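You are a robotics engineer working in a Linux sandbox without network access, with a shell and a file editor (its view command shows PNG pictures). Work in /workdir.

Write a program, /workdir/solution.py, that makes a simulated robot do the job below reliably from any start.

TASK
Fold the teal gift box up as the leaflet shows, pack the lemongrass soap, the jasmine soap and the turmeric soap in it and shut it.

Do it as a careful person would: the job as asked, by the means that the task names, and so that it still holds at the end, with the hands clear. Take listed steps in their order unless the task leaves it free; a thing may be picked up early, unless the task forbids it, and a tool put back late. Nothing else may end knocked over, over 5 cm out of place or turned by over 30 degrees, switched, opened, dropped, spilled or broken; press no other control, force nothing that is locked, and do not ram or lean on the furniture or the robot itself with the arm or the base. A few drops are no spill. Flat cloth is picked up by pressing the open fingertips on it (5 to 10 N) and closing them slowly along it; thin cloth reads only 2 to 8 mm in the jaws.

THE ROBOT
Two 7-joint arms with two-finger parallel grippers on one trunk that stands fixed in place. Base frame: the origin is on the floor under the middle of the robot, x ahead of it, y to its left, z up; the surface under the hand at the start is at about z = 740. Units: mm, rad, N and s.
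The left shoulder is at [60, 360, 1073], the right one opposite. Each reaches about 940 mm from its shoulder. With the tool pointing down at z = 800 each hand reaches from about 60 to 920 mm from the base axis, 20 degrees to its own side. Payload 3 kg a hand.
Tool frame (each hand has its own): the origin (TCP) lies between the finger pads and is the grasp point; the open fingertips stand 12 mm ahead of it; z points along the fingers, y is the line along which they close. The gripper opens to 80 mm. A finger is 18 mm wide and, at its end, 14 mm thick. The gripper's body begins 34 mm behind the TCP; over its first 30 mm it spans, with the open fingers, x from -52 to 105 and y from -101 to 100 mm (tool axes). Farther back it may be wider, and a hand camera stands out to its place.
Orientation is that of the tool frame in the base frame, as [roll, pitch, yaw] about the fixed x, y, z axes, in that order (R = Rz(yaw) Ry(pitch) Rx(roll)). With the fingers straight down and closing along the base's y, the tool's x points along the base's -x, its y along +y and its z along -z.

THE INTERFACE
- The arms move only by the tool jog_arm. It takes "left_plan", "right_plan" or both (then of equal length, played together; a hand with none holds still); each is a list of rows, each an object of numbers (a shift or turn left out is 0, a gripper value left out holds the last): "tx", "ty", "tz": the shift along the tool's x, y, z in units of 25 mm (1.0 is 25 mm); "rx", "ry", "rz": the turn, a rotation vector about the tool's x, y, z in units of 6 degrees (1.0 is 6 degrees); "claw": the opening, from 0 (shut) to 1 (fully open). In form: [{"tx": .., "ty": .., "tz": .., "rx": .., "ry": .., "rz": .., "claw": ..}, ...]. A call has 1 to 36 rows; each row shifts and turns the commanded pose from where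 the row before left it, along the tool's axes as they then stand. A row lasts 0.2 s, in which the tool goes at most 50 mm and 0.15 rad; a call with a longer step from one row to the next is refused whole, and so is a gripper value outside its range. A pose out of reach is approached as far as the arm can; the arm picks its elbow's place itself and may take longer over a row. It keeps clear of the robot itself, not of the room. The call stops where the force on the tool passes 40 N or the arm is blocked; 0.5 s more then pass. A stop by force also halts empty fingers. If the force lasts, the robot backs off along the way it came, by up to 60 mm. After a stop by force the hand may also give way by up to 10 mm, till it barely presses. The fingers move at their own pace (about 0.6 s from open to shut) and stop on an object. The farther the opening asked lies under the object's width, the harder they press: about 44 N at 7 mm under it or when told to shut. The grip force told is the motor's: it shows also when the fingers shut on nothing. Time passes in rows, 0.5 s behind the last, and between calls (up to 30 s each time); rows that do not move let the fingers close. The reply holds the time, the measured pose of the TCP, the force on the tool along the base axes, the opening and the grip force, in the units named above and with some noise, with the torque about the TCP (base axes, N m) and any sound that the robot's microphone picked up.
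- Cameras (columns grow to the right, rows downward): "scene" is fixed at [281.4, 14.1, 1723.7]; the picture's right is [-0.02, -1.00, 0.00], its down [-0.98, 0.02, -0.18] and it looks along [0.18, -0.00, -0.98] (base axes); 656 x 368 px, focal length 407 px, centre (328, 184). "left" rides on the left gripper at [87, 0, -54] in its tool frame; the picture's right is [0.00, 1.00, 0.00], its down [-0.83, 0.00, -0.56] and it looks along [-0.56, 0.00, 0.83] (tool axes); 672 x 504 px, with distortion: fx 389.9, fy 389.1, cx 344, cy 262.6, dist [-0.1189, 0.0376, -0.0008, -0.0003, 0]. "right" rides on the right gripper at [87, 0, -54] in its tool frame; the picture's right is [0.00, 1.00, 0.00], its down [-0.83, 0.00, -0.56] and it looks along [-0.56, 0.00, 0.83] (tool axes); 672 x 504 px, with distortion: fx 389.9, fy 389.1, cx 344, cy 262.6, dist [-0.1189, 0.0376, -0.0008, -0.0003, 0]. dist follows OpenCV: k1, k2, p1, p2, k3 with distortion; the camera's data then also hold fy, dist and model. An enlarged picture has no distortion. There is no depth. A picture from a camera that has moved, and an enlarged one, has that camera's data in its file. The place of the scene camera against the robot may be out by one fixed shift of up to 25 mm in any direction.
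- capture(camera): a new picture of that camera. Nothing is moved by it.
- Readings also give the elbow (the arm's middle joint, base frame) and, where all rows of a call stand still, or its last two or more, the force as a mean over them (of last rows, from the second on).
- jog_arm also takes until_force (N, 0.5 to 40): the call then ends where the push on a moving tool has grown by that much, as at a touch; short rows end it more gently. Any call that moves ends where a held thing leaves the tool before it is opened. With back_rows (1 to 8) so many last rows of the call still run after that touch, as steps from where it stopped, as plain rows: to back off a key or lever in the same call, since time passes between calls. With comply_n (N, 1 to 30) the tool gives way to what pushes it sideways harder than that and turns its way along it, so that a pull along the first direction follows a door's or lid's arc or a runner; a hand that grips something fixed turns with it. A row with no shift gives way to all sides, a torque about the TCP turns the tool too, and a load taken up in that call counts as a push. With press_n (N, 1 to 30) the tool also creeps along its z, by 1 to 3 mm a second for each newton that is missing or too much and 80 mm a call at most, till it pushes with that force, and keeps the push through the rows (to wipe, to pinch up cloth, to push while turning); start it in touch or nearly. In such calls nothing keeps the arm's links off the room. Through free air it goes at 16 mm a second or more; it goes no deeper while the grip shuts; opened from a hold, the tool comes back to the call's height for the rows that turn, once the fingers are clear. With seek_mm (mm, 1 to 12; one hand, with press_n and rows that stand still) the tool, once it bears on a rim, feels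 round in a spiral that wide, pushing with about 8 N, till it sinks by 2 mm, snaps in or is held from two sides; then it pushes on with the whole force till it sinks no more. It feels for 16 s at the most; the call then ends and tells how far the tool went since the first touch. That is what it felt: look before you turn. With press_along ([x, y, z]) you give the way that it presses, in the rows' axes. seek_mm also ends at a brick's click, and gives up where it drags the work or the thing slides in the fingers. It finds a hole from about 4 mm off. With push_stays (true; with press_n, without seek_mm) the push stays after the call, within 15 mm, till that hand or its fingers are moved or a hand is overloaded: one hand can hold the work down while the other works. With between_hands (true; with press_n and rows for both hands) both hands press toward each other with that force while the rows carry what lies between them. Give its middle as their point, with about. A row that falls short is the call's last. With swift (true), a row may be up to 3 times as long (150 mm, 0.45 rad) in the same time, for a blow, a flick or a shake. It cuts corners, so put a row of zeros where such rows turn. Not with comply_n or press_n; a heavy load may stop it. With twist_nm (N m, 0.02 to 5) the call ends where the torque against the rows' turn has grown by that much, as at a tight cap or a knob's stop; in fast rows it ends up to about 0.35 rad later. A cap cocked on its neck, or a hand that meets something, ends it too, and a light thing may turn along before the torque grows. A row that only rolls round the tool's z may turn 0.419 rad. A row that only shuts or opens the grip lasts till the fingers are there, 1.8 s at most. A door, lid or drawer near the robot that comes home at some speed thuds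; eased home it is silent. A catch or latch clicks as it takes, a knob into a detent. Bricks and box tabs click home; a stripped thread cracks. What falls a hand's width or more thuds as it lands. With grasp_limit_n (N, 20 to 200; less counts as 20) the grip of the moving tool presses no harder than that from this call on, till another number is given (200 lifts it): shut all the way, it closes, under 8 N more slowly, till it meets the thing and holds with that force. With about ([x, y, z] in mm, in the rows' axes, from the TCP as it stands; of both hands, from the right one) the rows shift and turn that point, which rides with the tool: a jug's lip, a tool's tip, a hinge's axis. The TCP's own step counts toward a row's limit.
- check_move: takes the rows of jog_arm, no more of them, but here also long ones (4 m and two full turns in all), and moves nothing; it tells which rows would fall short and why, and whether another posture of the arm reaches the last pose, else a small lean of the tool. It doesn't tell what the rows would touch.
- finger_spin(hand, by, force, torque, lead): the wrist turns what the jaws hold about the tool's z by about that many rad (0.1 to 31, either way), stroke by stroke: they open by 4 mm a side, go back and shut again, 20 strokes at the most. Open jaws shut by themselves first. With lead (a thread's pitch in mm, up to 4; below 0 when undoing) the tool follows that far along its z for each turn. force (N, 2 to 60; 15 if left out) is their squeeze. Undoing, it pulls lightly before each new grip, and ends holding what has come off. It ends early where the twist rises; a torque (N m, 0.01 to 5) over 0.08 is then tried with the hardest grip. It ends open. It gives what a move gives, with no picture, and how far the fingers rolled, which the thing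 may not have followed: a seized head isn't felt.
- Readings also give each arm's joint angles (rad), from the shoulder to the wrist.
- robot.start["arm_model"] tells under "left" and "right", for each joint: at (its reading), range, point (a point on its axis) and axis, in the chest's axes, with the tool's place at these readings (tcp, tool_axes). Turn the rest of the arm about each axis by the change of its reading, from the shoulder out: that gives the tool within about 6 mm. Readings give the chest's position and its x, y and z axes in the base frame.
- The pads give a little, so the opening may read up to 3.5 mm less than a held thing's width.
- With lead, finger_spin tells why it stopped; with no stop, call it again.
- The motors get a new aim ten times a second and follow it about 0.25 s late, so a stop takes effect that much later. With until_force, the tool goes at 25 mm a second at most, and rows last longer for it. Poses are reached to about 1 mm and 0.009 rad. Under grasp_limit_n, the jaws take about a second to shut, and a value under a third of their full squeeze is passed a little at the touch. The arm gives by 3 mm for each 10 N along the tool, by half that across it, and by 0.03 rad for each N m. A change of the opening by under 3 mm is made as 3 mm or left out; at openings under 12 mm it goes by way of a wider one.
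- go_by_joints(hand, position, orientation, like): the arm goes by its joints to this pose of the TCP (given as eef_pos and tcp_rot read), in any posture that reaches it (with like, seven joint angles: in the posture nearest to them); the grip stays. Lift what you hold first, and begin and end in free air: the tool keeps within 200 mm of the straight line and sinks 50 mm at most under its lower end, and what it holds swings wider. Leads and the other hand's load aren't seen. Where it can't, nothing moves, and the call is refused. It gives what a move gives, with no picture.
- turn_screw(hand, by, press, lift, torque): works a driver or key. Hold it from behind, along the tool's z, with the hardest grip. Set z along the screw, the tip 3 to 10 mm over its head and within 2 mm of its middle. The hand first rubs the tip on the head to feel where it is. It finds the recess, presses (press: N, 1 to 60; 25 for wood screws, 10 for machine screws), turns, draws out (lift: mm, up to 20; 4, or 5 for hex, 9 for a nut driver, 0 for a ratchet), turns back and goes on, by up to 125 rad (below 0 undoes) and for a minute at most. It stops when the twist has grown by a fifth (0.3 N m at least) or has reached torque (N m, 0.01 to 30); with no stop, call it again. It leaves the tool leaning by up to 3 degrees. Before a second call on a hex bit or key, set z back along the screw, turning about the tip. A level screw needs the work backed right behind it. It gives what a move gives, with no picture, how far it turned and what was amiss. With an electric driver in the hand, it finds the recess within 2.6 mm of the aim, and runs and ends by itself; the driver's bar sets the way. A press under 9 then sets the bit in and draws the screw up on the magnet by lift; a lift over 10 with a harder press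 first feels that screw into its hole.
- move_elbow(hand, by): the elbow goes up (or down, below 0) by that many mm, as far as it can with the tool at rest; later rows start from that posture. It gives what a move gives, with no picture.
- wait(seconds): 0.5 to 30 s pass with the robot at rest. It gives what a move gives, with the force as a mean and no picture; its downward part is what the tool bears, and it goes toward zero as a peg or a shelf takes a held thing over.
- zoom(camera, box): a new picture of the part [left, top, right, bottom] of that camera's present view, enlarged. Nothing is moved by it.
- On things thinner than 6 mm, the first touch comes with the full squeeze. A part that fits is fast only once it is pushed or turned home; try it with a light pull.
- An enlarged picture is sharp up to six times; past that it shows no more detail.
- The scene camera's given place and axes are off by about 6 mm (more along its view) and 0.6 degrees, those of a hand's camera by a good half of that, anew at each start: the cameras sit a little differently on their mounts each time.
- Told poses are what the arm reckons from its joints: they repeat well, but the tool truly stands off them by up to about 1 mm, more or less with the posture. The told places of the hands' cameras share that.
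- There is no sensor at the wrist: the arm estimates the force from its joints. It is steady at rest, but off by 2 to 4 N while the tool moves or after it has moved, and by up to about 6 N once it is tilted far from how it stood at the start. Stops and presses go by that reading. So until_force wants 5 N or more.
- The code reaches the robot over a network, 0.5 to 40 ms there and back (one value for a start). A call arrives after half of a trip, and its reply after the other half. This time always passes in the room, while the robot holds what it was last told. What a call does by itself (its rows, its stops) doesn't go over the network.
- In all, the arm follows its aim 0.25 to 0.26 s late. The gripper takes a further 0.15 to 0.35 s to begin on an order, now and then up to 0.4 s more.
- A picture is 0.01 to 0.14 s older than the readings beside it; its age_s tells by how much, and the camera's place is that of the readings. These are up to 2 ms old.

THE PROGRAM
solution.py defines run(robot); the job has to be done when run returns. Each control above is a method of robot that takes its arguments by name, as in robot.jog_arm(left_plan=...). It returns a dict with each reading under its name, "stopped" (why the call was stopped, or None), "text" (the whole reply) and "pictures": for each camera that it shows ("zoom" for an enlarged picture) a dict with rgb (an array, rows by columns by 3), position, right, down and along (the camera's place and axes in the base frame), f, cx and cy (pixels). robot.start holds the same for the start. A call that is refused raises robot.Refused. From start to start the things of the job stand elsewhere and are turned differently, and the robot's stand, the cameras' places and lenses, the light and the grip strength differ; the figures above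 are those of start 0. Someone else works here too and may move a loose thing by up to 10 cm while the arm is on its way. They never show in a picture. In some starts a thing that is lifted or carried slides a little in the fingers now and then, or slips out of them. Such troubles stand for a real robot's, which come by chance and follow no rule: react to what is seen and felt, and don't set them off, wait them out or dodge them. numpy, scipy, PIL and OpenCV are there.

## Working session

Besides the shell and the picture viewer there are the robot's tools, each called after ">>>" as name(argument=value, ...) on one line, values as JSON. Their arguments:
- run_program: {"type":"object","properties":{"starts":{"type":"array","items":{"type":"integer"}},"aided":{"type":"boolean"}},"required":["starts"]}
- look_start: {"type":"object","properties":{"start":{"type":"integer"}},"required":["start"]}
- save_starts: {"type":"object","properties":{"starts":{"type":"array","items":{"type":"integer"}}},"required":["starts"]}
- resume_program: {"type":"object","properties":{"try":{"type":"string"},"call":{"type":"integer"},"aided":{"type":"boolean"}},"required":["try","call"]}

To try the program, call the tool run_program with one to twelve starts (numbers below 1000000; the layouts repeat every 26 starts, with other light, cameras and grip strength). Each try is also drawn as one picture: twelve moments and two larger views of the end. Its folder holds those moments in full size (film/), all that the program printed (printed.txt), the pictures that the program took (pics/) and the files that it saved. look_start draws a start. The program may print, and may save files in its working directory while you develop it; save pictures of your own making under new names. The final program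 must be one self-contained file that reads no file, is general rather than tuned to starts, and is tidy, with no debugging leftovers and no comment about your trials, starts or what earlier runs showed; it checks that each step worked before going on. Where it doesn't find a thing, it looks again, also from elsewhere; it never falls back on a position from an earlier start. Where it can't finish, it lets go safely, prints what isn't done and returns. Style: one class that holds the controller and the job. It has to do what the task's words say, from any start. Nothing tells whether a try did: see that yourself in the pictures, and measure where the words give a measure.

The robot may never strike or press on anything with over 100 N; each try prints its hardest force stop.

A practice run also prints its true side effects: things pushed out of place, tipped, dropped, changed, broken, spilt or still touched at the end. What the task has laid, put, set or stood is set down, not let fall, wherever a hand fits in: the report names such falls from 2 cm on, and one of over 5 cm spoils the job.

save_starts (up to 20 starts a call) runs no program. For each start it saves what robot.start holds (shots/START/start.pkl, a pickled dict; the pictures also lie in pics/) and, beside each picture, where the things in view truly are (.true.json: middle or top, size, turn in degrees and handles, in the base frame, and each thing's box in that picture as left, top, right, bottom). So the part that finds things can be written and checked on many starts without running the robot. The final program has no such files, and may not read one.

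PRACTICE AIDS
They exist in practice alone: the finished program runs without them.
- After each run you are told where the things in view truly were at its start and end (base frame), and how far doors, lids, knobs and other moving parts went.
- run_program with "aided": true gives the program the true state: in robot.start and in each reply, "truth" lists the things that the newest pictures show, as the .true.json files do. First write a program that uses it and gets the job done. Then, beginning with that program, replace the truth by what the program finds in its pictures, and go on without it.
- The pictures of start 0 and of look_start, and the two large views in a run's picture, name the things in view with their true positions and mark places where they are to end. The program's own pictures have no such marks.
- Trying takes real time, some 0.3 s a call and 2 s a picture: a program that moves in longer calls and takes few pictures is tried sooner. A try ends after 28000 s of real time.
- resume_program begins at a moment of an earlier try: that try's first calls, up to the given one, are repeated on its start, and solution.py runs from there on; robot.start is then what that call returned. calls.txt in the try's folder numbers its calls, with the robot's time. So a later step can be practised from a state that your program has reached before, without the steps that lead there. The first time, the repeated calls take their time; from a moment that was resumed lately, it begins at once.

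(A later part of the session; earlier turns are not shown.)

>>> run_program(starts=[200,201,202,203,204,205,206,207,208,209])

```text
start 200: the program ran to its end; ended at 1091 s after 496 calls; force stops 0; side effects: none; picture: runs/086_start200/film.png
truly, at the start (base frame, mm): teal gift box middle [414.0, -62.0, 741.0], turned -110.0 degrees; lemongrass soap middle [593.0, 157.0, 752.0], turned 75.0 degrees; teal gift box inside top [416.0, -63.0, 743.0], turned -110.0 degrees; jasmine soap middle [471.0, 240.0, 752.0], turned -139.0 degrees; turmeric soap middle [476.0, -271.0, 752.0], turned 177.0 degrees; teal gift box left side middle [453.0, 47.0, 741.0], turned to 0.0 degrees (shut 90.0, open 0.0); teal gift box right lid wing middle [529.0, -216.0, 741.0], turned to 0.0 degrees (shut 90.0, open 0.0); teal gift box left front ear middle [375.0, 74.0, 741.0], turned to 0.0 degrees (shut 90.0, open 0.0); teal gift box left back ear middle [529.0, 20.0, 741.0], turned to 0.0 degrees (shut 90.0, open 0.0); teal gift box lid flap middle [630.0, -139.0, 741.0], turned to 0.0 degrees (shut 90.0, open 0.0); teal gift box lid middle [562.0, -115.0, 741.0], turned to -0.0 degrees (shut 90.0, open 0.0); teal gift box right back ear middle [451.0, -198.0, 741.0], turned to 0.0 degrees (shut 90.0, open 0.0); teal gift box left lid wing middle [600.0, -16.0, 741.0], turned to 0.0 degrees (shut 90.0, open 0.0); teal gift box back wall middle [491.0, -89.0, 741.0], turned to -0.0 degrees (shut 90.0, open 0.0); leaflet middle [814.0, -15.0, 873.0], turned -91.0 degrees; teal gift box right side middle [375.0, -172.0, 741.0], turned to 0.0 degrees (shut 90.0, open 0.0)
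truly, at the end (base frame, mm): teal gift box middle [365.0, -1.0, 741.0], turned -92.0 degrees; teal gift box inside top [366.0, -1.0, 743.0], turned -92.0 degrees; teal gift box left lid wing middle [373.0, 90.0, 765.0], turned to 92.8 degrees (shut 90.0, open 0.0); teal gift box right lid wing middle [366.0, -93.0, 765.0], turned to 89.9 degrees (shut 90.0, open 0.0); teal gift box left side middle [368.0, 96.0, 761.0], turned to 89.3 degrees (shut 90.0, open 0.0); teal gift box right side middle [361.0, -97.0, 761.0], turned to 89.3 degrees (shut 90.0, open 0.0); teal gift box lid middle [372.0, -1.0, 779.0], turned to 94.6 degrees (shut 90.0, open 0.0); teal gift box back wall middle [427.0, -3.0, 761.0], turned to 86.9 degrees (shut 90.0, open 0.0); teal gift box wall top middle [306.0, 2.0, 781.0], turned to 88.2 degrees (shut 90.0, open 0.0); teal gift box lid flap middle [314.0, 1.0, 762.0], turned to 84.8 degrees (shut 90.0, open 0.0); teal gift box inner wall middle [310.0, 2.0, 762.0], turned to 90.7 degrees (shut 90.0, open 0.0); teal gift box front wall middle [303.0, 2.0, 761.0], turned to 89.2 degrees (shut 90.0, open 0.0); leaflet middle [814.0, -15.0, 873.0], turned -91.0 degrees
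truly, parts that move: teal gift box left side turns from 90 (shut) to 0 (open) degrees: 0 at the start, 0 to 146.8 on the way, 89.3 at the end; teal gift box right lid wing turns from 90 (shut) to 0 (open) degrees: 0 at the start, 0 to 158.7 on the way, 89.9 at the end; teal gift box left front ear turns from 90 (shut) to 0 (open) degrees: 0 at the start, -29.9 to 145.2 on the way, 89.5 at the end; teal gift box left back ear turns from 90 (shut) to 0 (open) degrees: 0 at the start, -29.8 to 145.6 on the way, 89.2 at the end; teal gift box lid flap turns from 90 (shut) to 0 (open) degrees: 0 at the start, 0 to 110.1 on the way, 84.8 at the end; teal gift box lid turns from 90 (shut) to 0 (open) degrees: -0 at the start, -0.2 to 94.6 on the way, 94.6 at the end; teal gift box right back ear turns from 90 (shut) to 0 (open) degrees: 0 at the start, -30.9 to 145.9 on the way, 89.3 at the end; teal gift box left lid wing turns from 90 (shut) to 0 (open) degrees: 0 at the start, 0 to 157.8 on the way, 92.8 at the end
The box is folded, packed and shut.

start 201: the program ran to its end; ended at 1149 s after 523 calls; force stops 0; side effects: none; picture: runs/086_start201/film.png
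truly, at the start (base frame, mm): teal gift box middle [417.0, -84.0, 741.0], turned -114.0 degrees; lemongrass soap middle [365.0, 200.0, 752.0], turned 61.0 degrees; teal gift box inside top [419.0, -85.0, 743.0], turned -114.0 degrees; jasmine soap middle [579.0, 105.0, 752.0], turned -97.0 degrees; turmeric soap middle [347.0, -315.0, 752.0], turned -15.0 degrees; teal gift box right lid wing middle [519.0, -246.0, 741.0], turned to 0.0 degrees (shut 90.0, open 0.0); teal gift box right back ear middle [443.0, -223.0, 741.0], turned to 0.0 degrees (shut 90.0, open 0.0); teal gift box lid flap middle [626.0, -178.0, 741.0], turned to 0.0 degrees (shut 90.0, open 0.0); teal gift box lid middle [561.0, -149.0, 741.0], turned to -0.0 degrees (shut 90.0, open 0.0); leaflet middle [804.0, -170.0, 873.0], turned -92.0 degrees; teal gift box back wall middle [491.0, -117.0, 741.0], turned to -0.0 degrees (shut 90.0, open 0.0); teal gift box left side middle [465.0, 22.0, 741.0], turned to 0.0 degrees (shut 90.0, open 0.0); teal gift box left back ear middle [538.0, -11.0, 741.0], turned to 0.0 degrees (shut 90.0, open 0.0); teal gift box right side middle [369.0, -190.0, 741.0], turned to 0.0 degrees (shut 90.0, open 0.0); teal gift box left front ear middle [390.0, 56.0, 741.0], turned to 0.0 degrees (shut 90.0, open 0.0); teal gift box left lid wing middle [607.0, -53.0, 741.0], turned to 0.0 degrees (shut 90.0, open 0.0)
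truly, at the end (base frame, mm): teal gift box middle [359.0, 1.0, 741.0], turned -92.0 degrees; teal gift box inside top [360.0, 1.0, 743.0], turned -92.0 degrees; teal gift box left lid wing middle [366.0, 92.0, 765.0], turned to 93.5 degrees (shut 90.0, open 0.0); teal gift box right lid wing middle [361.0, -91.0, 765.0], turned to 90.0 degrees (shut 90.0, open 0.0); teal gift box left side middle [361.0, 98.0, 761.0], turned to 89.3 degrees (shut 90.0, open 0.0); teal gift box right side middle [356.0, -96.0, 761.0], turned to 89.3 degrees (shut 90.0, open 0.0); teal gift box right back ear middle [415.0, -75.0, 761.0], turned to 89.2 degrees (shut 90.0, open 0.0); teal gift box lid middle [366.0, 1.0, 779.0], turned to 94.5 degrees (shut 90.0, open 0.0); teal gift box back wall middle [421.0, 0.0, 761.0], turned to 86.8 degrees (shut 90.0, open 0.0); teal gift box wall top middle [300.0, 3.0, 781.0], turned to 90.4 degrees (shut 90.0, open 0.0); teal gift box lid flap middle [308.0, 3.0, 763.0], turned to 84.8 degrees (shut 90.0, open 0.0); teal gift box inner wall middle [304.0, 3.0, 761.0], turned to 88.6 degrees (shut 90.0, open 0.0); teal gift box front wall middle [297.0, 3.0, 761.0], turned to 89.2 degrees (shut 90.0, open 0.0); leaflet middle [804.0, -170.0, 873.0], turned -92.0 degrees
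truly, parts that move: teal gift box right lid wing turns from 90 (shut) to 0 (open) degrees: 0 at the start, 0 to 159.7 on the way, 90 at the end; teal gift box right back ear turns from 90 (shut) to 0 (open) degrees: 0 at the start, -32.8 to 145.5 on the way, 89.2 at the end; teal gift box lid flap turns from 90 (shut) to 0 (open) degrees: 0 at the start, 0 to 101.7 on the way, 84.8 at the end; teal gift box lid turns from 90 (shut) to 0 (open) degrees: -0 at the start, -0.8 to 94.5 on the way, 94.5 at the end; teal gift box back wall turns from 90 (shut) to 0 (open) degrees: -0 at the start, -0.2 to 90.7 on the way, 86.8 at the end; teal gift box left side turns from 90 (shut) to 0 (open) degrees: 0 at the start, 0 to 148 on the way, 89.3 at the end; teal gift box left back ear turns from 90 (shut) to 0 (open) degrees: 0 at the start, -34.9 to 145.8 on the way, 89.2 at the end; teal gift box right side turns from 90 (shut) to 0 (open) degrees: 0 at the start, 0 to 147.5 on the way, 89.3 at the end
The box is folded, packed and shut.

start 202: the program ran to its end; ended at 1139 s after 524 calls; force stops 0; side effects: none; picture: runs/086_start202/film.png
truly, at the start (base frame, mm): teal gift box middle [411.0, -29.0, 741.0], turned -110.0 degrees; lemongrass soap middle [629.0, 75.0, 752.0], turned 4.0 degrees; teal gift box inside top [413.0, -29.0, 743.0], turned -110.0 degrees; jasmine soap middle [507.0, 219.0, 752.0], turned -115.0 degrees; turmeric soap middle [613.0, -371.0, 752.0], turned -60.0 degrees; teal gift box right lid wing middle [526.0, -182.0, 741.0], turned to 0.0 degrees (shut 90.0, open 0.0); leaflet middle [835.0, -151.0, 873.0], turned -91.0 degrees; teal gift box lid flap middle [627.0, -105.0, 741.0], turned to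 0.0 degrees (shut 90.0, open 0.0); teal gift box lid middle [560.0, -81.0, 741.0], turned to -0.0 degrees (shut 90.0, open 0.0); teal gift box right back ear middle [449.0, -165.0, 741.0], turned to 0.0 degrees (shut 90.0, open 0.0); teal gift box left back ear middle [526.0, 54.0, 741.0], turned to 0.0 degrees (shut 90.0, open 0.0); teal gift box left lid wing middle [597.0, 18.0, 741.0], turned to 0.0 degrees (shut 90.0, open 0.0); teal gift box back wall middle [488.0, -56.0, 741.0], turned to -0.0 degrees (shut 90.0, open 0.0); teal gift box left side middle [450.0, 81.0, 741.0], turned to 0.0 degrees (shut 90.0, open 0.0); teal gift box right side middle [373.0, -138.0, 741.0], turned to 0.0 degrees (shut 90.0, open 0.0); teal gift box left front ear middle [372.0, 108.0, 741.0], turned to 0.0 degrees (shut 90.0, open 0.0)
truly, at the end (base frame, mm): teal gift box middle [387.0, 1.0, 741.0], turned -92.0 degrees; teal gift box inside top [389.0, 1.0, 743.0], turned -92.0 degrees; teal gift box left lid wing middle [394.0, 92.0, 765.0], turned to 93.8 degrees (shut 90.0, open 0.0); teal gift box right lid wing middle [390.0, -91.0, 765.0], turned to 90.2 degrees (shut 90.0, open 0.0); teal gift box left side middle [390.0, 98.0, 761.0], turned to 89.2 degrees (shut 90.0, open 0.0); teal gift box right side middle [385.0, -96.0, 761.0], turned to 89.2 degrees (shut 90.0, open 0.0); teal gift box lid middle [394.0, 1.0, 779.0], turned to 94.3 degrees (shut 90.0, open 0.0); teal gift box back wall middle [450.0, -1.0, 761.0], turned to 86.9 degrees (shut 90.0, open 0.0); teal gift box wall top middle [329.0, 2.0, 781.0], turned to 84.7 degrees (shut 90.0, open 0.0); teal gift box lid flap middle [337.0, 2.0, 763.0], turned to 85.1 degrees (shut 90.0, open 0.0);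 teal gift box inner wall middle [332.0, 2.0, 762.0], turned to 94.2 degrees (shut 90.0, open 0.0); teal gift box front wall middle [325.0, 2.0, 761.0], turned to 89.2 degrees (shut 90.0, open 0.0); leaflet middle [835.0, -151.0, 873.0], turned -91.0 degrees
truly, parts that move: teal gift box right lid wing turns from 90 (shut) to 0 (open) degrees: 0 at the start, 0 to 159 on the way, 90.2 at the end; teal gift box lid flap turns from 90 (shut) to 0 (open) degrees: 0 at the start, 0 to 110 on the way, 85.1 at the end; teal gift box lid turns from 90 (shut) to 0 (open) degrees: -0 at the start, -1.2 to 94.3 on the way, 94.3 at the end; teal gift box right back ear turns from 90 (shut) to 0 (open) degrees: 0 at the start, -33.2 to 145.6 on the way, 89.4 at the end; teal gift box left back ear turns from 90 (shut) to 0 (open) degrees: 0 at the start, -32.6 to 146.1 on the way, 89.3 at the end; teal gift box left lid wing turns from 90 (shut) to 0 (open) degrees: 0 at the start, 0 to 159.6 on the way, 93.8 at the end; teal gift box back wall turns from 90 (shut) to 0 (open) degrees: -0 at the start, -0.1 to 90.7 on the way, 86.9 at the end; teal gift box left side turns from 90 (shut) to 0 (open) degrees: 0 at the start, 0 to 147.5 on the way, 89.2 at the end
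The box is folded, packed and shut.

start 203: the program ran to its end; ended at 1148 s after 523 calls; force stops 0; side effects: none; picture: runs/086_start203/film.png
truly, at the start (base frame, mm): teal gift box middle [518.0, -179.0, 741.0], turned -106.0 degrees; lemongrass soap middle [706.0, 102.0, 752.0], turned -33.0 degrees; teal gift box inside top [519.0, -179.0, 743.0], turned -106.0 degrees; jasmine soap middle [465.0, 70.0, 752.0], turned -96.0 degrees; turmeric soap middle [452.0, -456.0, 752.0], turned -145.0 degrees; teal gift box right side middle [486.0, -291.0, 741.0], turned to 0.0 degrees (shut 90.0, open 0.0); teal gift box right back ear middle [563.0, -312.0, 741.0], turned to 0.0 degrees (shut 90.0, open 0.0); teal gift box left front ear middle [470.0, -45.0, 741.0], turned to 0.0 degrees (shut 90.0, open 0.0); teal gift box right front ear middle [407.0, -268.0, 741.0], turned to 0.0 degrees (shut 90.0, open 0.0); teal gift box left side middle [550.0, -67.0, 741.0], turned to 0.0 degrees (shut 90.0, open 0.0); teal gift box right lid wing middle [642.0, -325.0, 741.0], turned to 0.0 degrees (shut 90.0, open 0.0); teal gift box back wall middle [596.0, -201.0, 741.0], turned to -0.0 degrees (shut 90.0, open 0.0); teal gift box left back ear middle [627.0, -90.0, 741.0], turned to 0.0 degrees (shut 90.0, open 0.0); teal gift box front wall middle [440.0, -157.0, 741.0], turned to -0.0 degrees (shut 90.0, open 0.0); teal gift box wall top middle [418.0, -150.0, 741.0], turned to -0.0 degrees (shut 90.0, open 0.0); teal gift box lid middle [669.0, -222.0, 741.0], turned to -0.0 degrees (shut 90.0, open 0.0)
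truly, at the end (base frame, mm): teal gift box middle [438.0, 5.0, 741.0], turned -96.0 degrees; teal gift box inside top [440.0, 5.0, 743.0], turned -96.0 degrees; teal gift box left lid wing middle [452.0, 95.0, 764.0], turned to 94.0 degrees (shut 90.0, open 0.0); teal gift box left side middle [447.0, 101.0, 761.0], turned to 89.4 degrees (shut 90.0, open 0.0); teal gift box right lid wing middle [434.0, -87.0, 764.0], turned to 89.8 degrees (shut 90.0, open 0.0); teal gift box right side middle [429.0, -91.0, 761.0], turned to 89.4 degrees (shut 90.0, open 0.0); teal gift box right back ear middle [489.0, -75.0, 761.0], turned to 89.5 degrees (shut 90.0, open 0.0); teal gift box lid middle [445.0, 4.0, 779.0], turned to 94.9 degrees (shut 90.0, open 0.0); teal gift box wall top middle [380.0, 11.0, 781.0], turned to 84.8 degrees (shut 90.0, open 0.0); teal gift box back wall middle [500.0, -1.0, 761.0], turned to 86.9 degrees (shut 90.0, open 0.0); teal gift box lid flap middle [388.0, 10.0, 762.0], turned to 84.5 degrees (shut 90.0, open 0.0); teal gift box inner wall middle [383.0, 10.0, 762.0], turned to 94.1 degrees (shut 90.0, open 0.0); teal gift box front wall middle [376.0, 11.0, 761.0], turned to 89.2 degrees (shut 90.0, open 0.0); leaflet middle [885.0, -129.0, 873.0], turned -96.0 degrees
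truly, parts that move: teal gift box right side turns from 90 (shut) to 0 (open) degrees: 0 at the start, 0 to 147.1 on the way, 89.4 at the end; teal gift box right back ear turns from 90 (shut) to 0 (open) degrees: 0 at the start, -30.8 to 145.9 on the way, 89.5 at the end; teal gift box left front ear turns from 90 (shut) to 0 (open) degrees: 0 at the start, -32.1 to 145.3 on the way, 89.5 at the end; teal gift box right front ear turns from 90 (shut) to 0 (open) degrees: 0 at the start, -30.8 to 144.8 on the way, 89.5 at the end; teal gift box left side turns from 90 (shut) to 0 (open) degrees: 0 at the start, 0 to 147.4 on the way, 89.4 at the end; teal gift box right lid wing turns from 90 (shut) to 0 (open) degrees: 0 at the start, 0 to 158.4 on the way, 89.8 at the end; teal gift box back wall turns from 90 (shut) to 0 (open) degrees: -0 at the start, -0.1 to 90.6 on the way, 86.9 at the end; teal gift box left back ear turns from 90 (shut) to 0 (open) degrees: 0 at the start, -32 to 145.3 on the way, 89.4 at the end
The box is folded, packed and shut.

start 204: the program ran to its end; ended at 1202 s after 555 calls; force stops 0; side effects: none; picture: runs/086_start204/film.png
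truly, at the start (base frame, mm): teal gift box middle [331.0, -62.0, 741.0], turned -89.0 degrees; lemongrass soap middle [368.0, 156.0, 752.0], turned 172.0 degrees; teal gift box inside top [333.0, -62.0, 743.0], turned -89.0 degrees; jasmine soap middle [498.0, 189.0, 752.0], turned -88.0 degrees; turmeric soap middle [258.0, -241.0, 752.0], turned 23.0 degrees; teal gift box left lid wing middle [489.0, 47.0, 741.0], turned to 0.0 degrees (shut 90.0, open 0.0); teal gift box left back ear middle [410.0, 55.0, 741.0], turned to 0.0 degrees (shut 90.0, open 0.0); teal gift box right lid wing middle [493.0, -166.0, 741.0], turned to 0.0 degrees (shut 90.0, open 0.0); teal gift box right back ear middle [414.0, -177.0, 741.0], turned to 0.0 degrees (shut 90.0, open 0.0); teal gift box left side middle [329.0, 54.0, 741.0], turned to 0.0 degrees (shut 90.0, open 0.0); teal gift box lid middle [488.0, -60.0, 741.0], turned to -0.0 degrees (shut 90.0, open 0.0); teal gift box lid flap middle [560.0, -58.0, 741.0], turned to 0.0 degrees (shut 90.0, open 0.0); leaflet middle [786.0, 66.0, 873.0], turned -90.0 degrees; teal gift box back wall middle [412.0, -61.0, 741.0], turned to -0.0 degrees (shut 90.0, open 0.0); teal gift box right side middle [333.0, -178.0, 741.0], turned to 0.0 degrees (shut 90.0, open 0.0); teal gift box left front ear middle [247.0, 53.0, 741.0], turned to 0.0 degrees (shut 90.0, open 0.0)
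truly, at the end (base frame, mm): teal gift box middle [346.0, 2.0, 741.0], turned -96.0 degrees; teal gift box inside top [348.0, 2.0, 743.0], turned -96.0 degrees; teal gift box left lid wing middle [360.0, 93.0, 765.0], turned to 92.6 degrees (shut 90.0, open 0.0); teal gift box right lid wing middle [342.0, -90.0, 764.0], turned to 90.1 degrees (shut 90.0, open 0.0); teal gift box left side middle [355.0, 99.0, 761.0], turned to 89.3 degrees (shut 90.0, open 0.0); teal gift box right back ear middle [397.0, -77.0, 761.0], turned to 89.2 degrees (shut 90.0, open 0.0); teal gift box right side middle [337.0, -94.0, 761.0], turned to 89.3 degrees (shut 90.0, open 0.0); teal gift box lid middle [353.0, 2.0, 779.0], turned to 94.7 degrees (shut 90.0, open 0.0); teal gift box back wall middle [408.0, -4.0, 761.0], turned to 87.0 degrees (shut 90.0, open 0.0); teal gift box wall top middle [288.0, 8.0, 781.0], turned to 86.2 degrees (shut 90.0, open 0.0); teal gift box lid flap middle [296.0, 7.0, 762.0], turned to 84.7 degrees (shut 90.0, open 0.0); teal gift box inner wall middle [291.0, 8.0, 762.0], turned to 92.7 degrees (shut 90.0, open 0.0); teal gift box front wall middle [284.0, 8.0, 761.0], turned to 89.2 degrees (shut 90.0, open 0.0); leaflet middle [786.0, 66.0, 873.0], turned -90.0 degrees
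truly, parts that move: teal gift box left lid wing turns from 90 (shut) to 0 (open) degrees: 0 at the start, 0 to 158 on the way, 92.6 at the end; teal gift box left back ear turns from 90 (shut) to 0 (open) degrees: 0 at the start, -32.7 to 145.5 on the way, 89.5 at the end; teal gift box right lid wing turns from 90 (shut) to 0 (open) degrees: 0 at the start, 0 to 160.1 on the way, 90.1 at the end; teal gift box right back ear turns from 90 (shut) to 0 (open) degrees: 0 at the start, -38.3 to 146.2 on the way, 89.2 at the end; teal gift box left side turns from 90 (shut) to 0 (open) degrees: 0 at the start, 0 to 147.5 on the way, 89.3 at the end; teal gift box lid turns from 90 (shut) to 0 (open) degrees: -0 at the start, -1.5 to 94.7 on the way, 94.7 at the end; teal gift box lid flap turns from 90 (shut) to 0 (open) degrees: 0 at the start, 0 to 103.1 on the way, 84.7 at the end; teal gift box back wall turns from 90 (shut) to 0 (open) degrees: -0 at the start, -0 to 90.7 on the way, 87 at the end
Trying again: a soap has slipped or met something
The box is folded, packed and shut.

start 205: the program ran to its end; ended at 1071 s after 486 calls; force stops 0; side effects: none; picture: runs/086_start205/film.png
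truly, at the start (base frame, mm): teal gift box middle [389.0, -9.0, 741.0], turned -99.0 degrees; lemongrass soap middle [386.0, 365.0, 752.0], turned -115.0 degrees; teal gift box inside top [391.0, -9.0, 743.0], turned -99.0 degrees; jasmine soap middle [497.0, 265.0, 752.0], turned 127.0 degrees; turmeric soap middle [468.0, -222.0, 752.0], turned -11.0 degrees; teal gift box right lid wing middle [531.0, -138.0, 741.0], turned to 0.0 degrees (shut 90.0, open 0.0); teal gift box right back ear middle [451.0, -136.0, 741.0], turned to 0.0 degrees (shut 90.0, open 0.0); teal gift box left side middle [407.0, 106.0, 741.0], turned to 0.0 degrees (shut 90.0, open 0.0); teal gift box left back ear middle [487.0, 93.0, 741.0], turned to 0.0 degrees (shut 90.0, open 0.0); teal gift box right side middle [372.0, -124.0, 741.0], turned to 0.0 degrees (shut 90.0, open 0.0); teal gift box lid middle [545.0, -33.0, 741.0], turned to -0.0 degrees (shut 90.0, open 0.0); teal gift box back wall middle [470.0, -21.0, 741.0], turned to -0.0 degrees (shut 90.0, open 0.0); leaflet middle [737.0, -106.0, 873.0], turned -100.0 degrees; teal gift box left front ear middle [326.0, 118.0, 741.0], turned to 0.0 degrees (shut 90.0, open 0.0); teal gift box left lid wing middle [564.0, 72.0, 741.0], turned to 0.0 degrees (shut 90.0, open 0.0); teal gift box lid flap middle [616.0, -44.0, 741.0], turned to 0.0 degrees (shut 90.0, open 0.0)
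truly, at the end (base frame, mm): teal gift box middle [347.0, 2.0, 741.0], turned -93.0 degrees; teal gift box inside top [349.0, 2.0, 743.0], turned -93.0 degrees; teal gift box left lid wing middle [357.0, 93.0, 764.0], turned to 93.9 degrees (shut 90.0, open 0.0); teal gift box right lid wing middle [346.0, -90.0, 764.0], turned to 90.0 degrees (shut 90.0, open 0.0); teal gift box left side middle [353.0, 99.0, 761.0], turned to 89.6 degrees (shut 90.0, open 0.0); teal gift box right side middle [341.0, -94.0, 761.0], turned to 89.4 degrees (shut 90.0, open 0.0); teal gift box lid middle [354.0, 2.0, 779.0], turned to 95.0 degrees (shut 90.0, open 0.0); teal gift box back wall middle [409.0, -1.0, 761.0], turned to 86.9 degrees (shut 90.0, open 0.0); teal gift box wall top middle [288.0, 6.0, 781.0], turned to 86.9 degrees (shut 90.0, open 0.0); teal gift box lid flap middle [297.0, 5.0, 761.0], turned to 84.4 degrees (shut 90.0, open 0.0); teal gift box inner wall middle [292.0, 6.0, 762.0], turned to 92.1 degrees (shut 90.0, open 0.0); teal gift box front wall middle [285.0, 6.0, 761.0], turned to 89.2 degrees (shut 90.0, open 0.0); leaflet middle [737.0, -106.0, 873.0], turned -100.0 degrees
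truly, parts that move: teal gift box right lid wing turns from 90 (shut) to 0 (open) degrees: 0 at the start, 0 to 161.5 on the way, 90 at the end; teal gift box right back ear turns from 90 (shut) to 0 (open) degrees: 0 at the start, -38.2 to 146 on the way, 89.4 at the end; teal gift box left side turns from 90 (shut) to 0 (open) degrees: 0 at the start, 0 to 150.4 on the way, 89.6 at the end; teal gift box left back ear turns from 90 (shut) to 0 (open) degrees: 0 at the start, -44.8 to 145.5 on the way, 89.3 at the end; teal gift box right side turns from 90 (shut) to 0 (open) degrees: 0 at the start, 0 to 148.8 on the way, 89.4 at the end; teal gift box lid turns from 90 (shut) to 0 (open) degrees: -0 at the start, -1.1 to 95 on the way, 95 at the end; teal gift box back wall turns from 90 (shut) to 0 (open) degrees: -0 at the start, -0.1 to 90.6 on the way, 86.9 at the end; teal gift box left front ear turns from 90 (shut) to 0 (open) degrees: 0 at the start, -44.9 to 145.4 on the way, 89.5 at the end
The box is folded, packed and shut.

start 206: the program ran to its end; ended at 1195 s after 545 calls; force stops 0; side effects: none; picture: runs/086_start206/film.png
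truly, at the start (base frame, mm): teal gift box middle [502.0, -13.0, 741.0], turned 87.0 degrees; lemongrass soap middle [520.0, 193.0, 752.0], turned -78.0 degrees; teal gift box inside top [500.0, -13.0, 743.0], turned 87.0 degrees; jasmine soap middle [378.0, 224.0, 752.0], turned -88.0 degrees; turmeric soap middle [679.0, -290.0, 752.0], turned 27.0 degrees; teal gift box left side middle [496.0, -129.0, 741.0], turned to 0.0 degrees (shut 90.0, open 0.0); teal gift box left front ear middle [579.0, -133.0, 741.0], turned to -0.0 degrees (shut 90.0, open 0.0); teal gift box left back ear middle [416.0, -125.0, 741.0], turned to 0.0 degrees (shut 90.0, open 0.0); teal gift box front wall middle [583.0, -17.0, 741.0], turned to -0.0 degrees (shut 90.0, open 0.0); teal gift box wall top middle [606.0, -18.0, 741.0], turned to -0.0 degrees (shut 90.0, open 0.0); teal gift box inner wall middle [628.0, -19.0, 741.0], turned to -0.0 degrees (shut 90.0, open 0.0); teal gift box left lid wing middle [337.0, -112.0, 741.0], turned to 0.0 degrees (shut 90.0, open 0.0); teal gift box back wall middle [420.0, -9.0, 741.0], turned to -0.0 degrees (shut 90.0, open 0.0); teal gift box right side middle [507.0, 103.0, 741.0], turned to 0.0 degrees (shut 90.0, open 0.0); teal gift box right front ear middle [589.0, 99.0, 741.0], turned to -0.0 degrees (shut 90.0, open 0.0); teal gift box lid middle [345.0, -6.0, 741.0], turned to -0.0 degrees (shut 90.0, open 0.0)
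truly, at the end (base frame, mm): teal gift box middle [429.0, 3.0, 741.0], turned -93.0 degrees; teal gift box inside top [431.0, 3.0, 743.0], turned -93.0 degrees; teal gift box left lid wing middle [439.0, 94.0, 765.0], turned to 92.6 degrees (shut 90.0, open 0.0); teal gift box right lid wing middle [429.0, -89.0, 765.0], turned to 90.1 degrees (shut 90.0, open 0.0); teal gift box left side middle [435.0, 99.0, 761.0], turned to 89.3 degrees (shut 90.0, open 0.0); teal gift box right side middle [424.0, -94.0, 761.0], turned to 89.3 degrees (shut 90.0, open 0.0); teal gift box right back ear middle [483.0, -75.0, 761.0], turned to 89.4 degrees (shut 90.0, open 0.0); teal gift box lid middle [436.0, 2.0, 779.0], turned to 94.7 degrees (shut 90.0, open 0.0); teal gift box wall top middle [371.0, 6.0, 781.0], turned to 85.6 degrees (shut 90.0, open 0.0); teal gift box back wall middle [492.0, -1.0, 761.0], turned to 86.9 degrees (shut 90.0, open 0.0); teal gift box lid flap middle [379.0, 5.0, 762.0], turned to 84.6 degrees (shut 90.0, open 0.0); teal gift box inner wall middle [374.0, 6.0, 762.0], turned to 93.3 degrees (shut 90.0, open 0.0); teal gift box front wall middle [367.0, 6.0, 761.0], turned to 89.2 degrees (shut 90.0, open 0.0); leaflet middle [872.0, -81.0, 873.0], turned -89.0 degrees
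truly, parts that move: teal gift box left side turns from 90 (shut) to 0 (open) degrees: 0 at the start, 0 to 147.6 on the way, 89.3 at the end; teal gift box left front ear turns from 90 (shut) to 0 (open) degrees: -0 at the start, -33.3 to 145.6 on the way, 89.5 at the end; teal gift box left back ear turns from 90 (shut) to 0 (open) degrees: 0 at the start, -33.2 to 145.9 on the way, 89.3 at the end; teal gift box front wall turns from 90 (shut) to 0 (open) degrees: -0 at the start, -0 to 90.7 on the way, 89.2 at the end; teal gift box wall top turns from 90 (shut) to 0 (open) degrees: -0 at the start, -0 to 98.3 on the way, 85.6 at the end; teal gift box inner wall turns from 90 (shut) to 0 (open) degrees: -0 at the start, -0.9 to 109.4 on the way, 93.3 at the end; teal gift box left lid wing turns from 90 (shut) to 0 (open) degrees: 0 at the start, 0 to 157.6 on the way, 92.6 at the end; teal gift box back wall turns from 90 (shut) to 0 (open) degrees: -0 at the start, -0.1 to 90.7 on the way, 86.9 at the end
The box is folded, packed and shut.

start 207: the program ran to its end; ended at 1052 s after 488 calls; force stops 0; side effects: none; picture: runs/086_start207/film.png
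truly, at the start (base frame, mm): teal gift box middle [573.0, -23.0, 741.0], turned -99.0 degrees; lemongrass soap middle [693.0, 177.0, 752.0], turned 128.0 degrees; teal gift box inside top [574.0, -23.0, 743.0], turned -99.0 degrees; jasmine soap middle [658.0, 277.0, 752.0], turned 98.0 degrees; turmeric soap middle [687.0, -366.0, 752.0], turned 80.0 degrees; teal gift box right side middle [555.0, -138.0, 741.0], turned to 0.0 degrees (shut 90.0, open 0.0); teal gift box right front ear middle [473.0, -125.0, 741.0], turned to 0.0 degrees (shut 90.0, open 0.0); teal gift box right back ear middle [634.0, -150.0, 741.0], turned to 0.0 degrees (shut 90.0, open 0.0); teal gift box left front ear middle [509.0, 104.0, 741.0], turned to 0.0 degrees (shut 90.0, open 0.0); teal gift box left side middle [591.0, 92.0, 741.0], turned to 0.0 degrees (shut 90.0, open 0.0); teal gift box left back ear middle [670.0, 79.0, 741.0], turned to 0.0 degrees (shut 90.0, open 0.0); teal gift box front wall middle [492.0, -10.0, 741.0], turned to -0.0 degrees (shut 90.0, open 0.0); teal gift box wall top middle [470.0, -7.0, 741.0], turned to -0.0 degrees (shut 90.0, open 0.0); teal gift box right lid wing middle [714.0, -153.0, 741.0], turned to 0.0 degrees (shut 90.0, open 0.0); teal gift box inner wall middle [448.0, -3.0, 741.0], turned to -0.0 degrees (shut 90.0, open 0.0); teal gift box back wall middle [653.0, -36.0, 741.0], turned to -0.0 degrees (shut 90.0, open 0.0)
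truly, at the end (base frame, mm): teal gift box middle [510.0, 1.0, 741.0], turned -93.0 degrees; teal gift box left lid wing middle [519.0, 92.0, 766.0], turned to 92.2 degrees (shut 90.0, open 0.0); teal gift box right lid wing middle [510.0, -91.0, 766.0], turned to 90.0 degrees (shut 90.0, open 0.0); teal gift box left side middle [515.0, 98.0, 761.0], turned to 89.1 degrees (shut 90.0, open 0.0); teal gift box right side middle [505.0, -95.0, 761.0], turned to 89.1 degrees (shut 90.0, open 0.0); teal gift box right back ear middle [564.0, -76.0, 761.0], turned to 89.3 degrees (shut 90.0, open 0.0); teal gift box lid middle [517.0, 1.0, 780.0], turned to 93.8 degrees (shut 90.0, open 0.0); teal gift box back wall middle [572.0, -2.0, 761.0], turned to 86.8 degrees (shut 90.0, open 0.0); teal gift box wall top middle [451.0, 4.0, 781.0], turned to 83.1 degrees (shut 90.0, open 0.0); teal gift box lid flap middle [460.0, 4.0, 764.0], turned to 85.5 degrees (shut 90.0, open 0.0); teal gift box inner wall middle [455.0, 4.0, 762.0], turned to 95.7 degrees (shut 90.0, open 0.0); teal gift box front wall middle [448.0, 5.0, 761.0], turned to 89.2 degrees (shut 90.0, open 0.0)
truly, parts that move: teal gift box right side turns from 90 (shut) to 0 (open) degrees: 0 at the start, 0 to 144.7 on the way, 89.1 at the end; teal gift box right front ear turns from 90 (shut) to 0 (open) degrees: 0 at the start, -24.6 to 145.8 on the way, 89.5 at the end; teal gift box right back ear turns from 90 (shut) to 0 (open) degrees: 0 at the start, -24.6 to 146.3 on the way, 89.3 at the end; teal gift box left front ear turns from 90 (shut) to 0 (open) degrees: 0 at the start, -25.6 to 145.6 on the way, 89.5 at the end; teal gift box left side turns from 90 (shut) to 0 (open) degrees: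 0 at the start, 0 to 145 on the way, 89.1 at the end; teal gift box left back ear turns from 90 (shut) to 0 (open) degrees: 0 at the start, -25.6 to 146 on the way, 89.2 at the end; teal gift box front wall turns from 90 (shut) to 0 (open) degrees: -0 at the start, -0 to 90.7 on the way, 89.2 at the end; teal gift box wall top turns from 90 (shut) to 0 (open) degrees: -0 at the start, -0 to 98.4 on the way, 83.1 at the end
The box is folded, packed and shut.

start 208: the program ran to its end; ended at 1039 s after 473 calls; force stops 0; side effects: none; picture: runs/086_start208/film.png
truly, at the start (base frame, mm): teal gift box middle [400.0, 65.0, 741.0], turned -80.0 degrees; lemongrass soap middle [513.0, 276.0, 752.0], turned 161.0 degrees; teal gift box inside top [401.0, 65.0, 743.0], turned -80.0 degrees; jasmine soap middle [374.0, 290.0, 752.0], turned -78.0 degrees; turmeric soap middle [471.0, -196.0, 752.0], turned 174.0 degrees; teal gift box right lid wing middle [575.0, -13.0, 741.0], turned to 0.0 degrees (shut 90.0, open 0.0); teal gift box right back ear middle [498.0, -36.0, 741.0], turned to 0.0 degrees (shut 90.0, open 0.0); teal gift box right side middle [419.0, -49.0, 741.0], turned to 0.0 degrees (shut 90.0, open 0.0); teal gift box left lid wing middle [540.0, 196.0, 741.0], turned to 0.0 degrees (shut 90.0, open 0.0); teal gift box left back ear middle [460.0, 193.0, 741.0], turned to 0.0 degrees (shut 90.0, open 0.0); teal gift box lid middle [555.0, 91.0, 741.0], turned to -0.0 degrees (shut 90.0, open 0.0); teal gift box back wall middle [480.0, 79.0, 741.0], turned to -0.0 degrees (shut 90.0, open 0.0); teal gift box lid flap middle [625.0, 103.0, 741.0], turned to 0.0 degrees (shut 90.0, open 0.0); teal gift box right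 front ear middle [338.0, -63.0, 741.0], turned to 0.0 degrees (shut 90.0, open 0.0); leaflet middle [799.0, 125.0, 873.0], turned -77.0 degrees; teal gift box left side middle [380.0, 180.0, 741.0], turned to 0.0 degrees (shut 90.0, open 0.0)
truly, at the end (base frame, mm): teal gift box middle [358.0, 1.0, 741.0], turned -93.0 degrees; teal gift box inside top [359.0, 1.0, 743.0], turned -93.0 degrees; teal gift box left lid wing middle [368.0, 91.0, 765.0], turned to 93.5 degrees (shut 90.0, open 0.0); teal gift box right lid wing middle [357.0, -91.0, 765.0], turned to 90.5 degrees (shut 90.0, open 0.0); teal gift box left side middle [363.0, 97.0, 761.0], turned to 89.3 degrees (shut 90.0, open 0.0); teal gift box right side middle [352.0, -96.0, 761.0], turned to 89.3 degrees (shut 90.0, open 0.0); teal gift box right back ear middle [412.0, -77.0, 761.0], turned to 89.3 degrees (shut 90.0, open 0.0); teal gift box lid middle [365.0, 0.0, 779.0], turned to 94.6 degrees (shut 90.0, open 0.0); teal gift box back wall middle [420.0, -3.0, 761.0], turned to 86.9 degrees (shut 90.0, open 0.0); teal gift box wall top middle [299.0, 4.0, 781.0], turned to 87.8 degrees (shut 90.0, open 0.0); teal gift box lid flap middle [307.0, 4.0, 762.0], turned to 84.7 degrees (shut 90.0, open 0.0); teal gift box inner wall middle [303.0, 4.0, 762.0], turned to 91.1 degrees (shut 90.0, open 0.0); teal gift box front wall middle [296.0, 4.0, 761.0], turned to 89.2 degrees (shut 90.0, open 0.0); leaflet middle [799.0, 125.0, 873.0], turned -77.0 degrees
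truly, parts that move: teal gift box right lid wing turns from 90 (shut) to 0 (open) degrees: 0 at the start, 0 to 159.7 on the way, 90.5 at the end; teal gift box right back ear turns from 90 (shut) to 0 (open) degrees: 0 at the start, -36.7 to 146 on the way, 89.3 at the end; teal gift box right side turns from 90 (shut) to 0 (open) degrees: 0 at the start, 0 to 148.4 on the way, 89.3 at the end; teal gift box left lid wing turns from 90 (shut) to 0 (open) degrees: 0 at the start, 0 to 159.4 on the way, 93.5 at the end; teal gift box left back ear turns from 90 (shut) to 0 (open) degrees: 0 at the start, -38.4 to 145.7 on the way, 89.2 at the end; teal gift box lid turns from 90 (shut) to 0 (open) degrees: -0 at the start, -0.1 to 94.6 on the way, 94.6 at the end; teal gift box back wall turns from 90 (shut) to 0 (open) degrees: -0 at the start, -0.2 to 90.6 on the way, 86.9 at the end; teal gift box lid flap turns from 90 (shut) to 0 (open) degrees: 0 at the start, 0 to 103.8 on the way, 84.7 at the end
The box is folded, packed and shut.

start 209: the program ran to its end; ended at 1057 s after 487 calls; force stops 0; side effects: none; picture: runs/086_start209/film.png
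truly, at the start (base frame, mm): teal gift box middle [489.0, -67.0, 741.0], turned -78.0 degrees; lemongrass soap middle [382.0, 108.0, 752.0], turned -171.0 degrees; teal gift box inside top [491.0, -67.0, 743.0], turned -78.0 degrees; jasmine soap middle [631.0, 248.0, 752.0], turned 22.0 degrees; turmeric soap middle [620.0, -338.0, 752.0], turned 160.0 degrees; teal gift box right side middle [513.0, -181.0, 741.0], turned to 0.0 degrees (shut 90.0, open 0.0); teal gift box right front ear middle [432.0, -197.0, 741.0], turned to 0.0 degrees (shut 90.0, open 0.0); teal gift box right back ear middle [592.0, -164.0, 741.0], turned to 0.0 degrees (shut 90.0, open 0.0); teal gift box front wall middle [410.0, -84.0, 741.0], turned to -0.0 degrees (shut 90.0, open 0.0); teal gift box wall top middle [387.0, -88.0, 741.0], turned to -0.0 degrees (shut 90.0, open 0.0); teal gift box right lid wing middle [667.0, -138.0, 741.0], turned to 0.0 degrees (shut 90.0, open 0.0); teal gift box back wall middle [569.0, -50.0, 741.0], turned to -0.0 degrees (shut 90.0, open 0.0); teal gift box inner wall middle [365.0, -93.0, 741.0], turned to 0.0 degrees (shut 90.0, open 0.0); teal gift box left back ear middle [544.0, 63.0, 741.0], turned to 0.0 degrees (shut 90.0, open 0.0); teal gift box left lid wing middle [624.0, 70.0, 741.0], turned to 0.0 degrees (shut 90.0, open 0.0); teal gift box left side middle [466.0, 47.0, 741.0], turned to 0.0 degrees (shut 90.0, open 0.0)
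truly, at the end (base frame, mm): teal gift box middle [414.0, -1.0, 741.0], turned -92.0 degrees; teal gift box inside top [416.0, -1.0, 743.0], turned -92.0 degrees; teal gift box left lid wing middle [423.0, 90.0, 764.0], turned to 92.9 degrees (shut 90.0, open 0.0); teal gift box right lid wing middle [416.0, -93.0, 764.0], turned to 90.3 degrees (shut 90.0, open 0.0); teal gift box left side middle [418.0, 96.0, 761.0], turned to 89.4 degrees (shut 90.0, open 0.0); teal gift box right side middle [411.0, -98.0, 761.0], turned to 89.4 degrees (shut 90.0, open 0.0); teal gift box lid middle [421.0, -1.0, 778.0], turned to 95.1 degrees (shut 90.0, open 0.0); teal gift box back wall middle [477.0, -3.0, 761.0], turned to 86.9 degrees (shut 90.0, open 0.0); teal gift box wall top middle [356.0, 1.0, 781.0], turned to 86.8 degrees (shut 90.0, open 0.0); teal gift box lid flap middle [364.0, 1.0, 761.0], turned to 84.3 degrees (shut 90.0, open 0.0); teal gift box inner wall middle [360.0, 1.0, 762.0], turned to 92.2 degrees (shut 90.0, open 0.0); teal gift box front wall middle [353.0, 1.0, 761.0], turned to 89.2 degrees (shut 90.0, open 0.0); leaflet middle [864.0, -98.0, 873.0], turned -96.0 degrees
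truly, parts that move: teal gift box right side turns from 90 (shut) to 0 (open) degrees: 0 at the start, 0 to 150.4 on the way, 89.4 at the end; teal gift box right front ear turns from 90 (shut) to 0 (open) degrees: 0 at the start, -44.6 to 145.2 on the way, 89.5 at the end; teal gift box right back ear turns from 90 (shut) to 0 (open) degrees: 0 at the start, -44.5 to 145.1 on the way, 89.2 at the end; teal gift box front wall turns from 90 (shut) to 0 (open) degrees: -0 at the start, -0 to 90.7 on the way, 89.2 at the end; teal gift box wall top turns from 90 (shut) to 0 (open) degrees: -0 at the start, -0 to 98.3 on the way, 86.8 at the end; teal gift box right lid wing turns from 90 (shut) to 0 (open) degrees: 0 at the start, 0 to 162.5 on the way, 90.3 at the end; teal gift box back wall turns from 90 (shut) to 0 (open) degrees: -0 at the start, -0.1 to 90.6 on the way, 86.9 at the end; teal gift box inner wall turns from 90 (shut) to 0 (open) degrees: 0 at the start, -1.2 to 110.2 on the way, 92.2 at the end
The box is folded, packed and shut.
```

View /workdir/runs/086_start204/film.png

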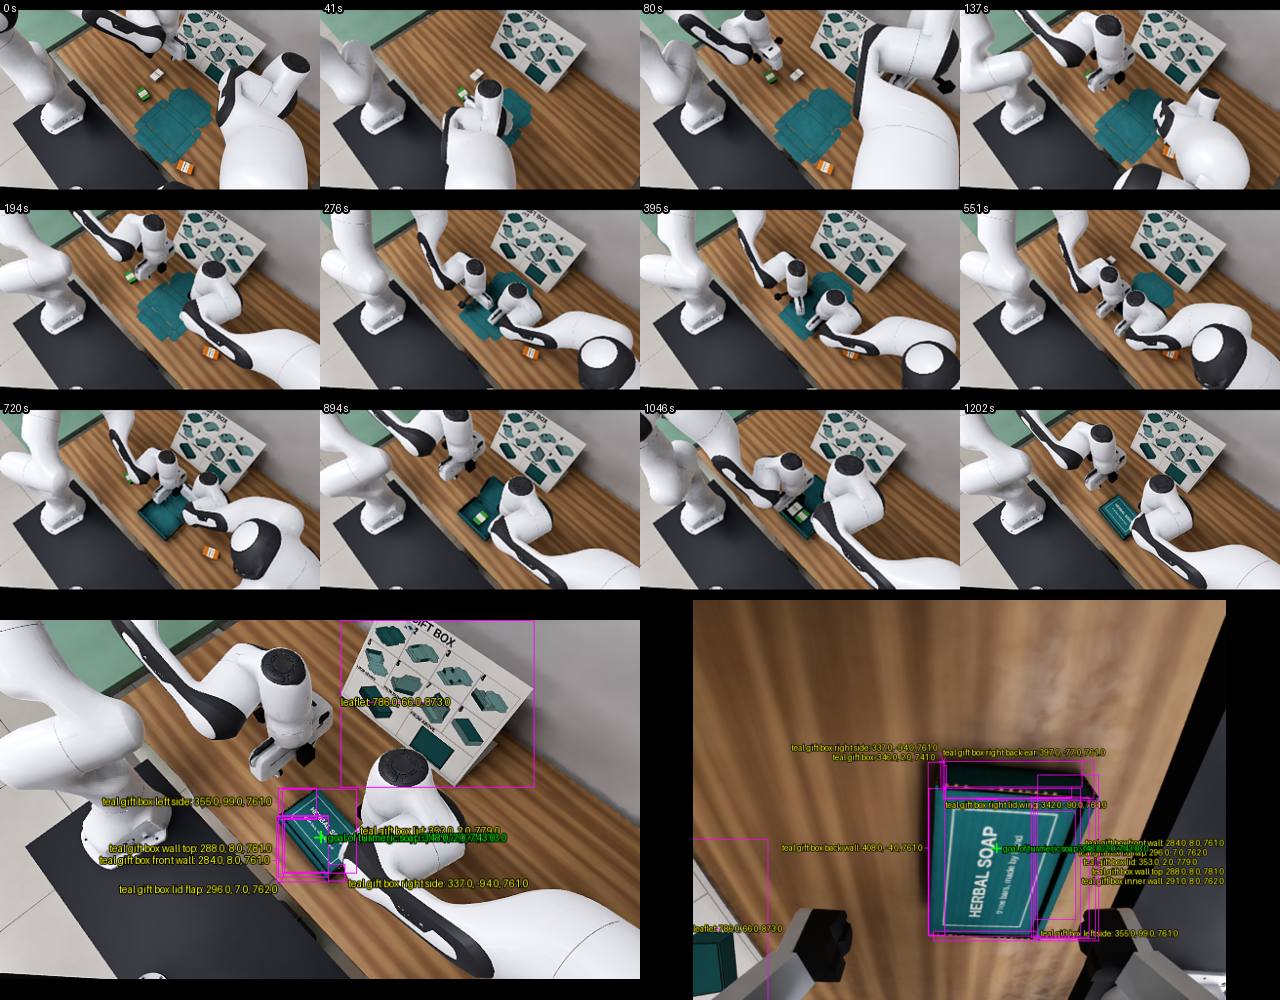

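```bash
cd /workdir; ls runs/086_start204 runs/086_start204/film; ls runs/086_start204/pics | wc -l; ls runs/086_start204/pics | tail -12; ls v | head -50; ls shots | head
```

```text
runs/086_start204:
calls.txt
film
film.png
pics
printed.txt
solution.py

runs/086_start204/film:
00_0s.png
01_41s.png
02_80s.png
03_137s.png
04_194s.png
05_276s.png
06_395s.png
07_551s.png
08_720s.png
09_894s.png
10_1046s.png
11_1202s.png
242
571_left.json
571_left.png
572_right.json
572_right.png
578_left.json
578_left.png
579_right.json
579_right.png
612_left.json
612_left.png
613_right.json
613_right.png
m.png
m2.png
ortho.png
s.png
0
1
10
11
12
13
14
15
16
17
```

```bash
cd /workdir; cat > tools/sheet.py <<'EOF'
import sys,glob,cv2,numpy as np
runs=sorted(glob.glob(f'/workdir/runs/{sys.argv[1]}*'))
tiles=[]
for r in runs:
    L=sorted(glob.glob(r+'/pics/*_left.png'),key=lambda p:int(p.split('/')[-1].split('_')[0]))
    R=sorted(glob.glob(r+'/pics/*_right.png'),key=lambda p:int(p.split('/')[-1].split('_')[0]))
    ims=[cv2.imread(L[-3]),cv2.imread(L[-1])]
    ims=[cv2.resize(i[60:420,130:560],(322,270),interpolation=cv2.INTER_AREA) for i in ims]
    t=np.hstack(ims); cv2.putText(t,r.split('start')[1],(4,22),0,0.8,(0,255,255),2); tiles.append(t)
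while len(tiles)%2: tiles.append(0*tiles[0])
cv2.imwrite('/tmp/v.png',np.vstack([np.hstack(tiles[i:i+2]) for i in range(0,len(tiles),2)]))
EOF
./py tools/sheet.py 086; ls start0/pics; ls shots/0 shots/0/pics 2>/dev/null
```

```text
000_left.json
000_left.png
000_right.json
000_right.png
000_scene.json
000_scene.png
shots/0:
pics
start.pkl

shots/0/pics:
000_left.json
000_left.png
000_left.true.json
000_right.json
000_right.png
000_right.true.json
000_scene.json
000_scene.png
000_scene.true.json
```

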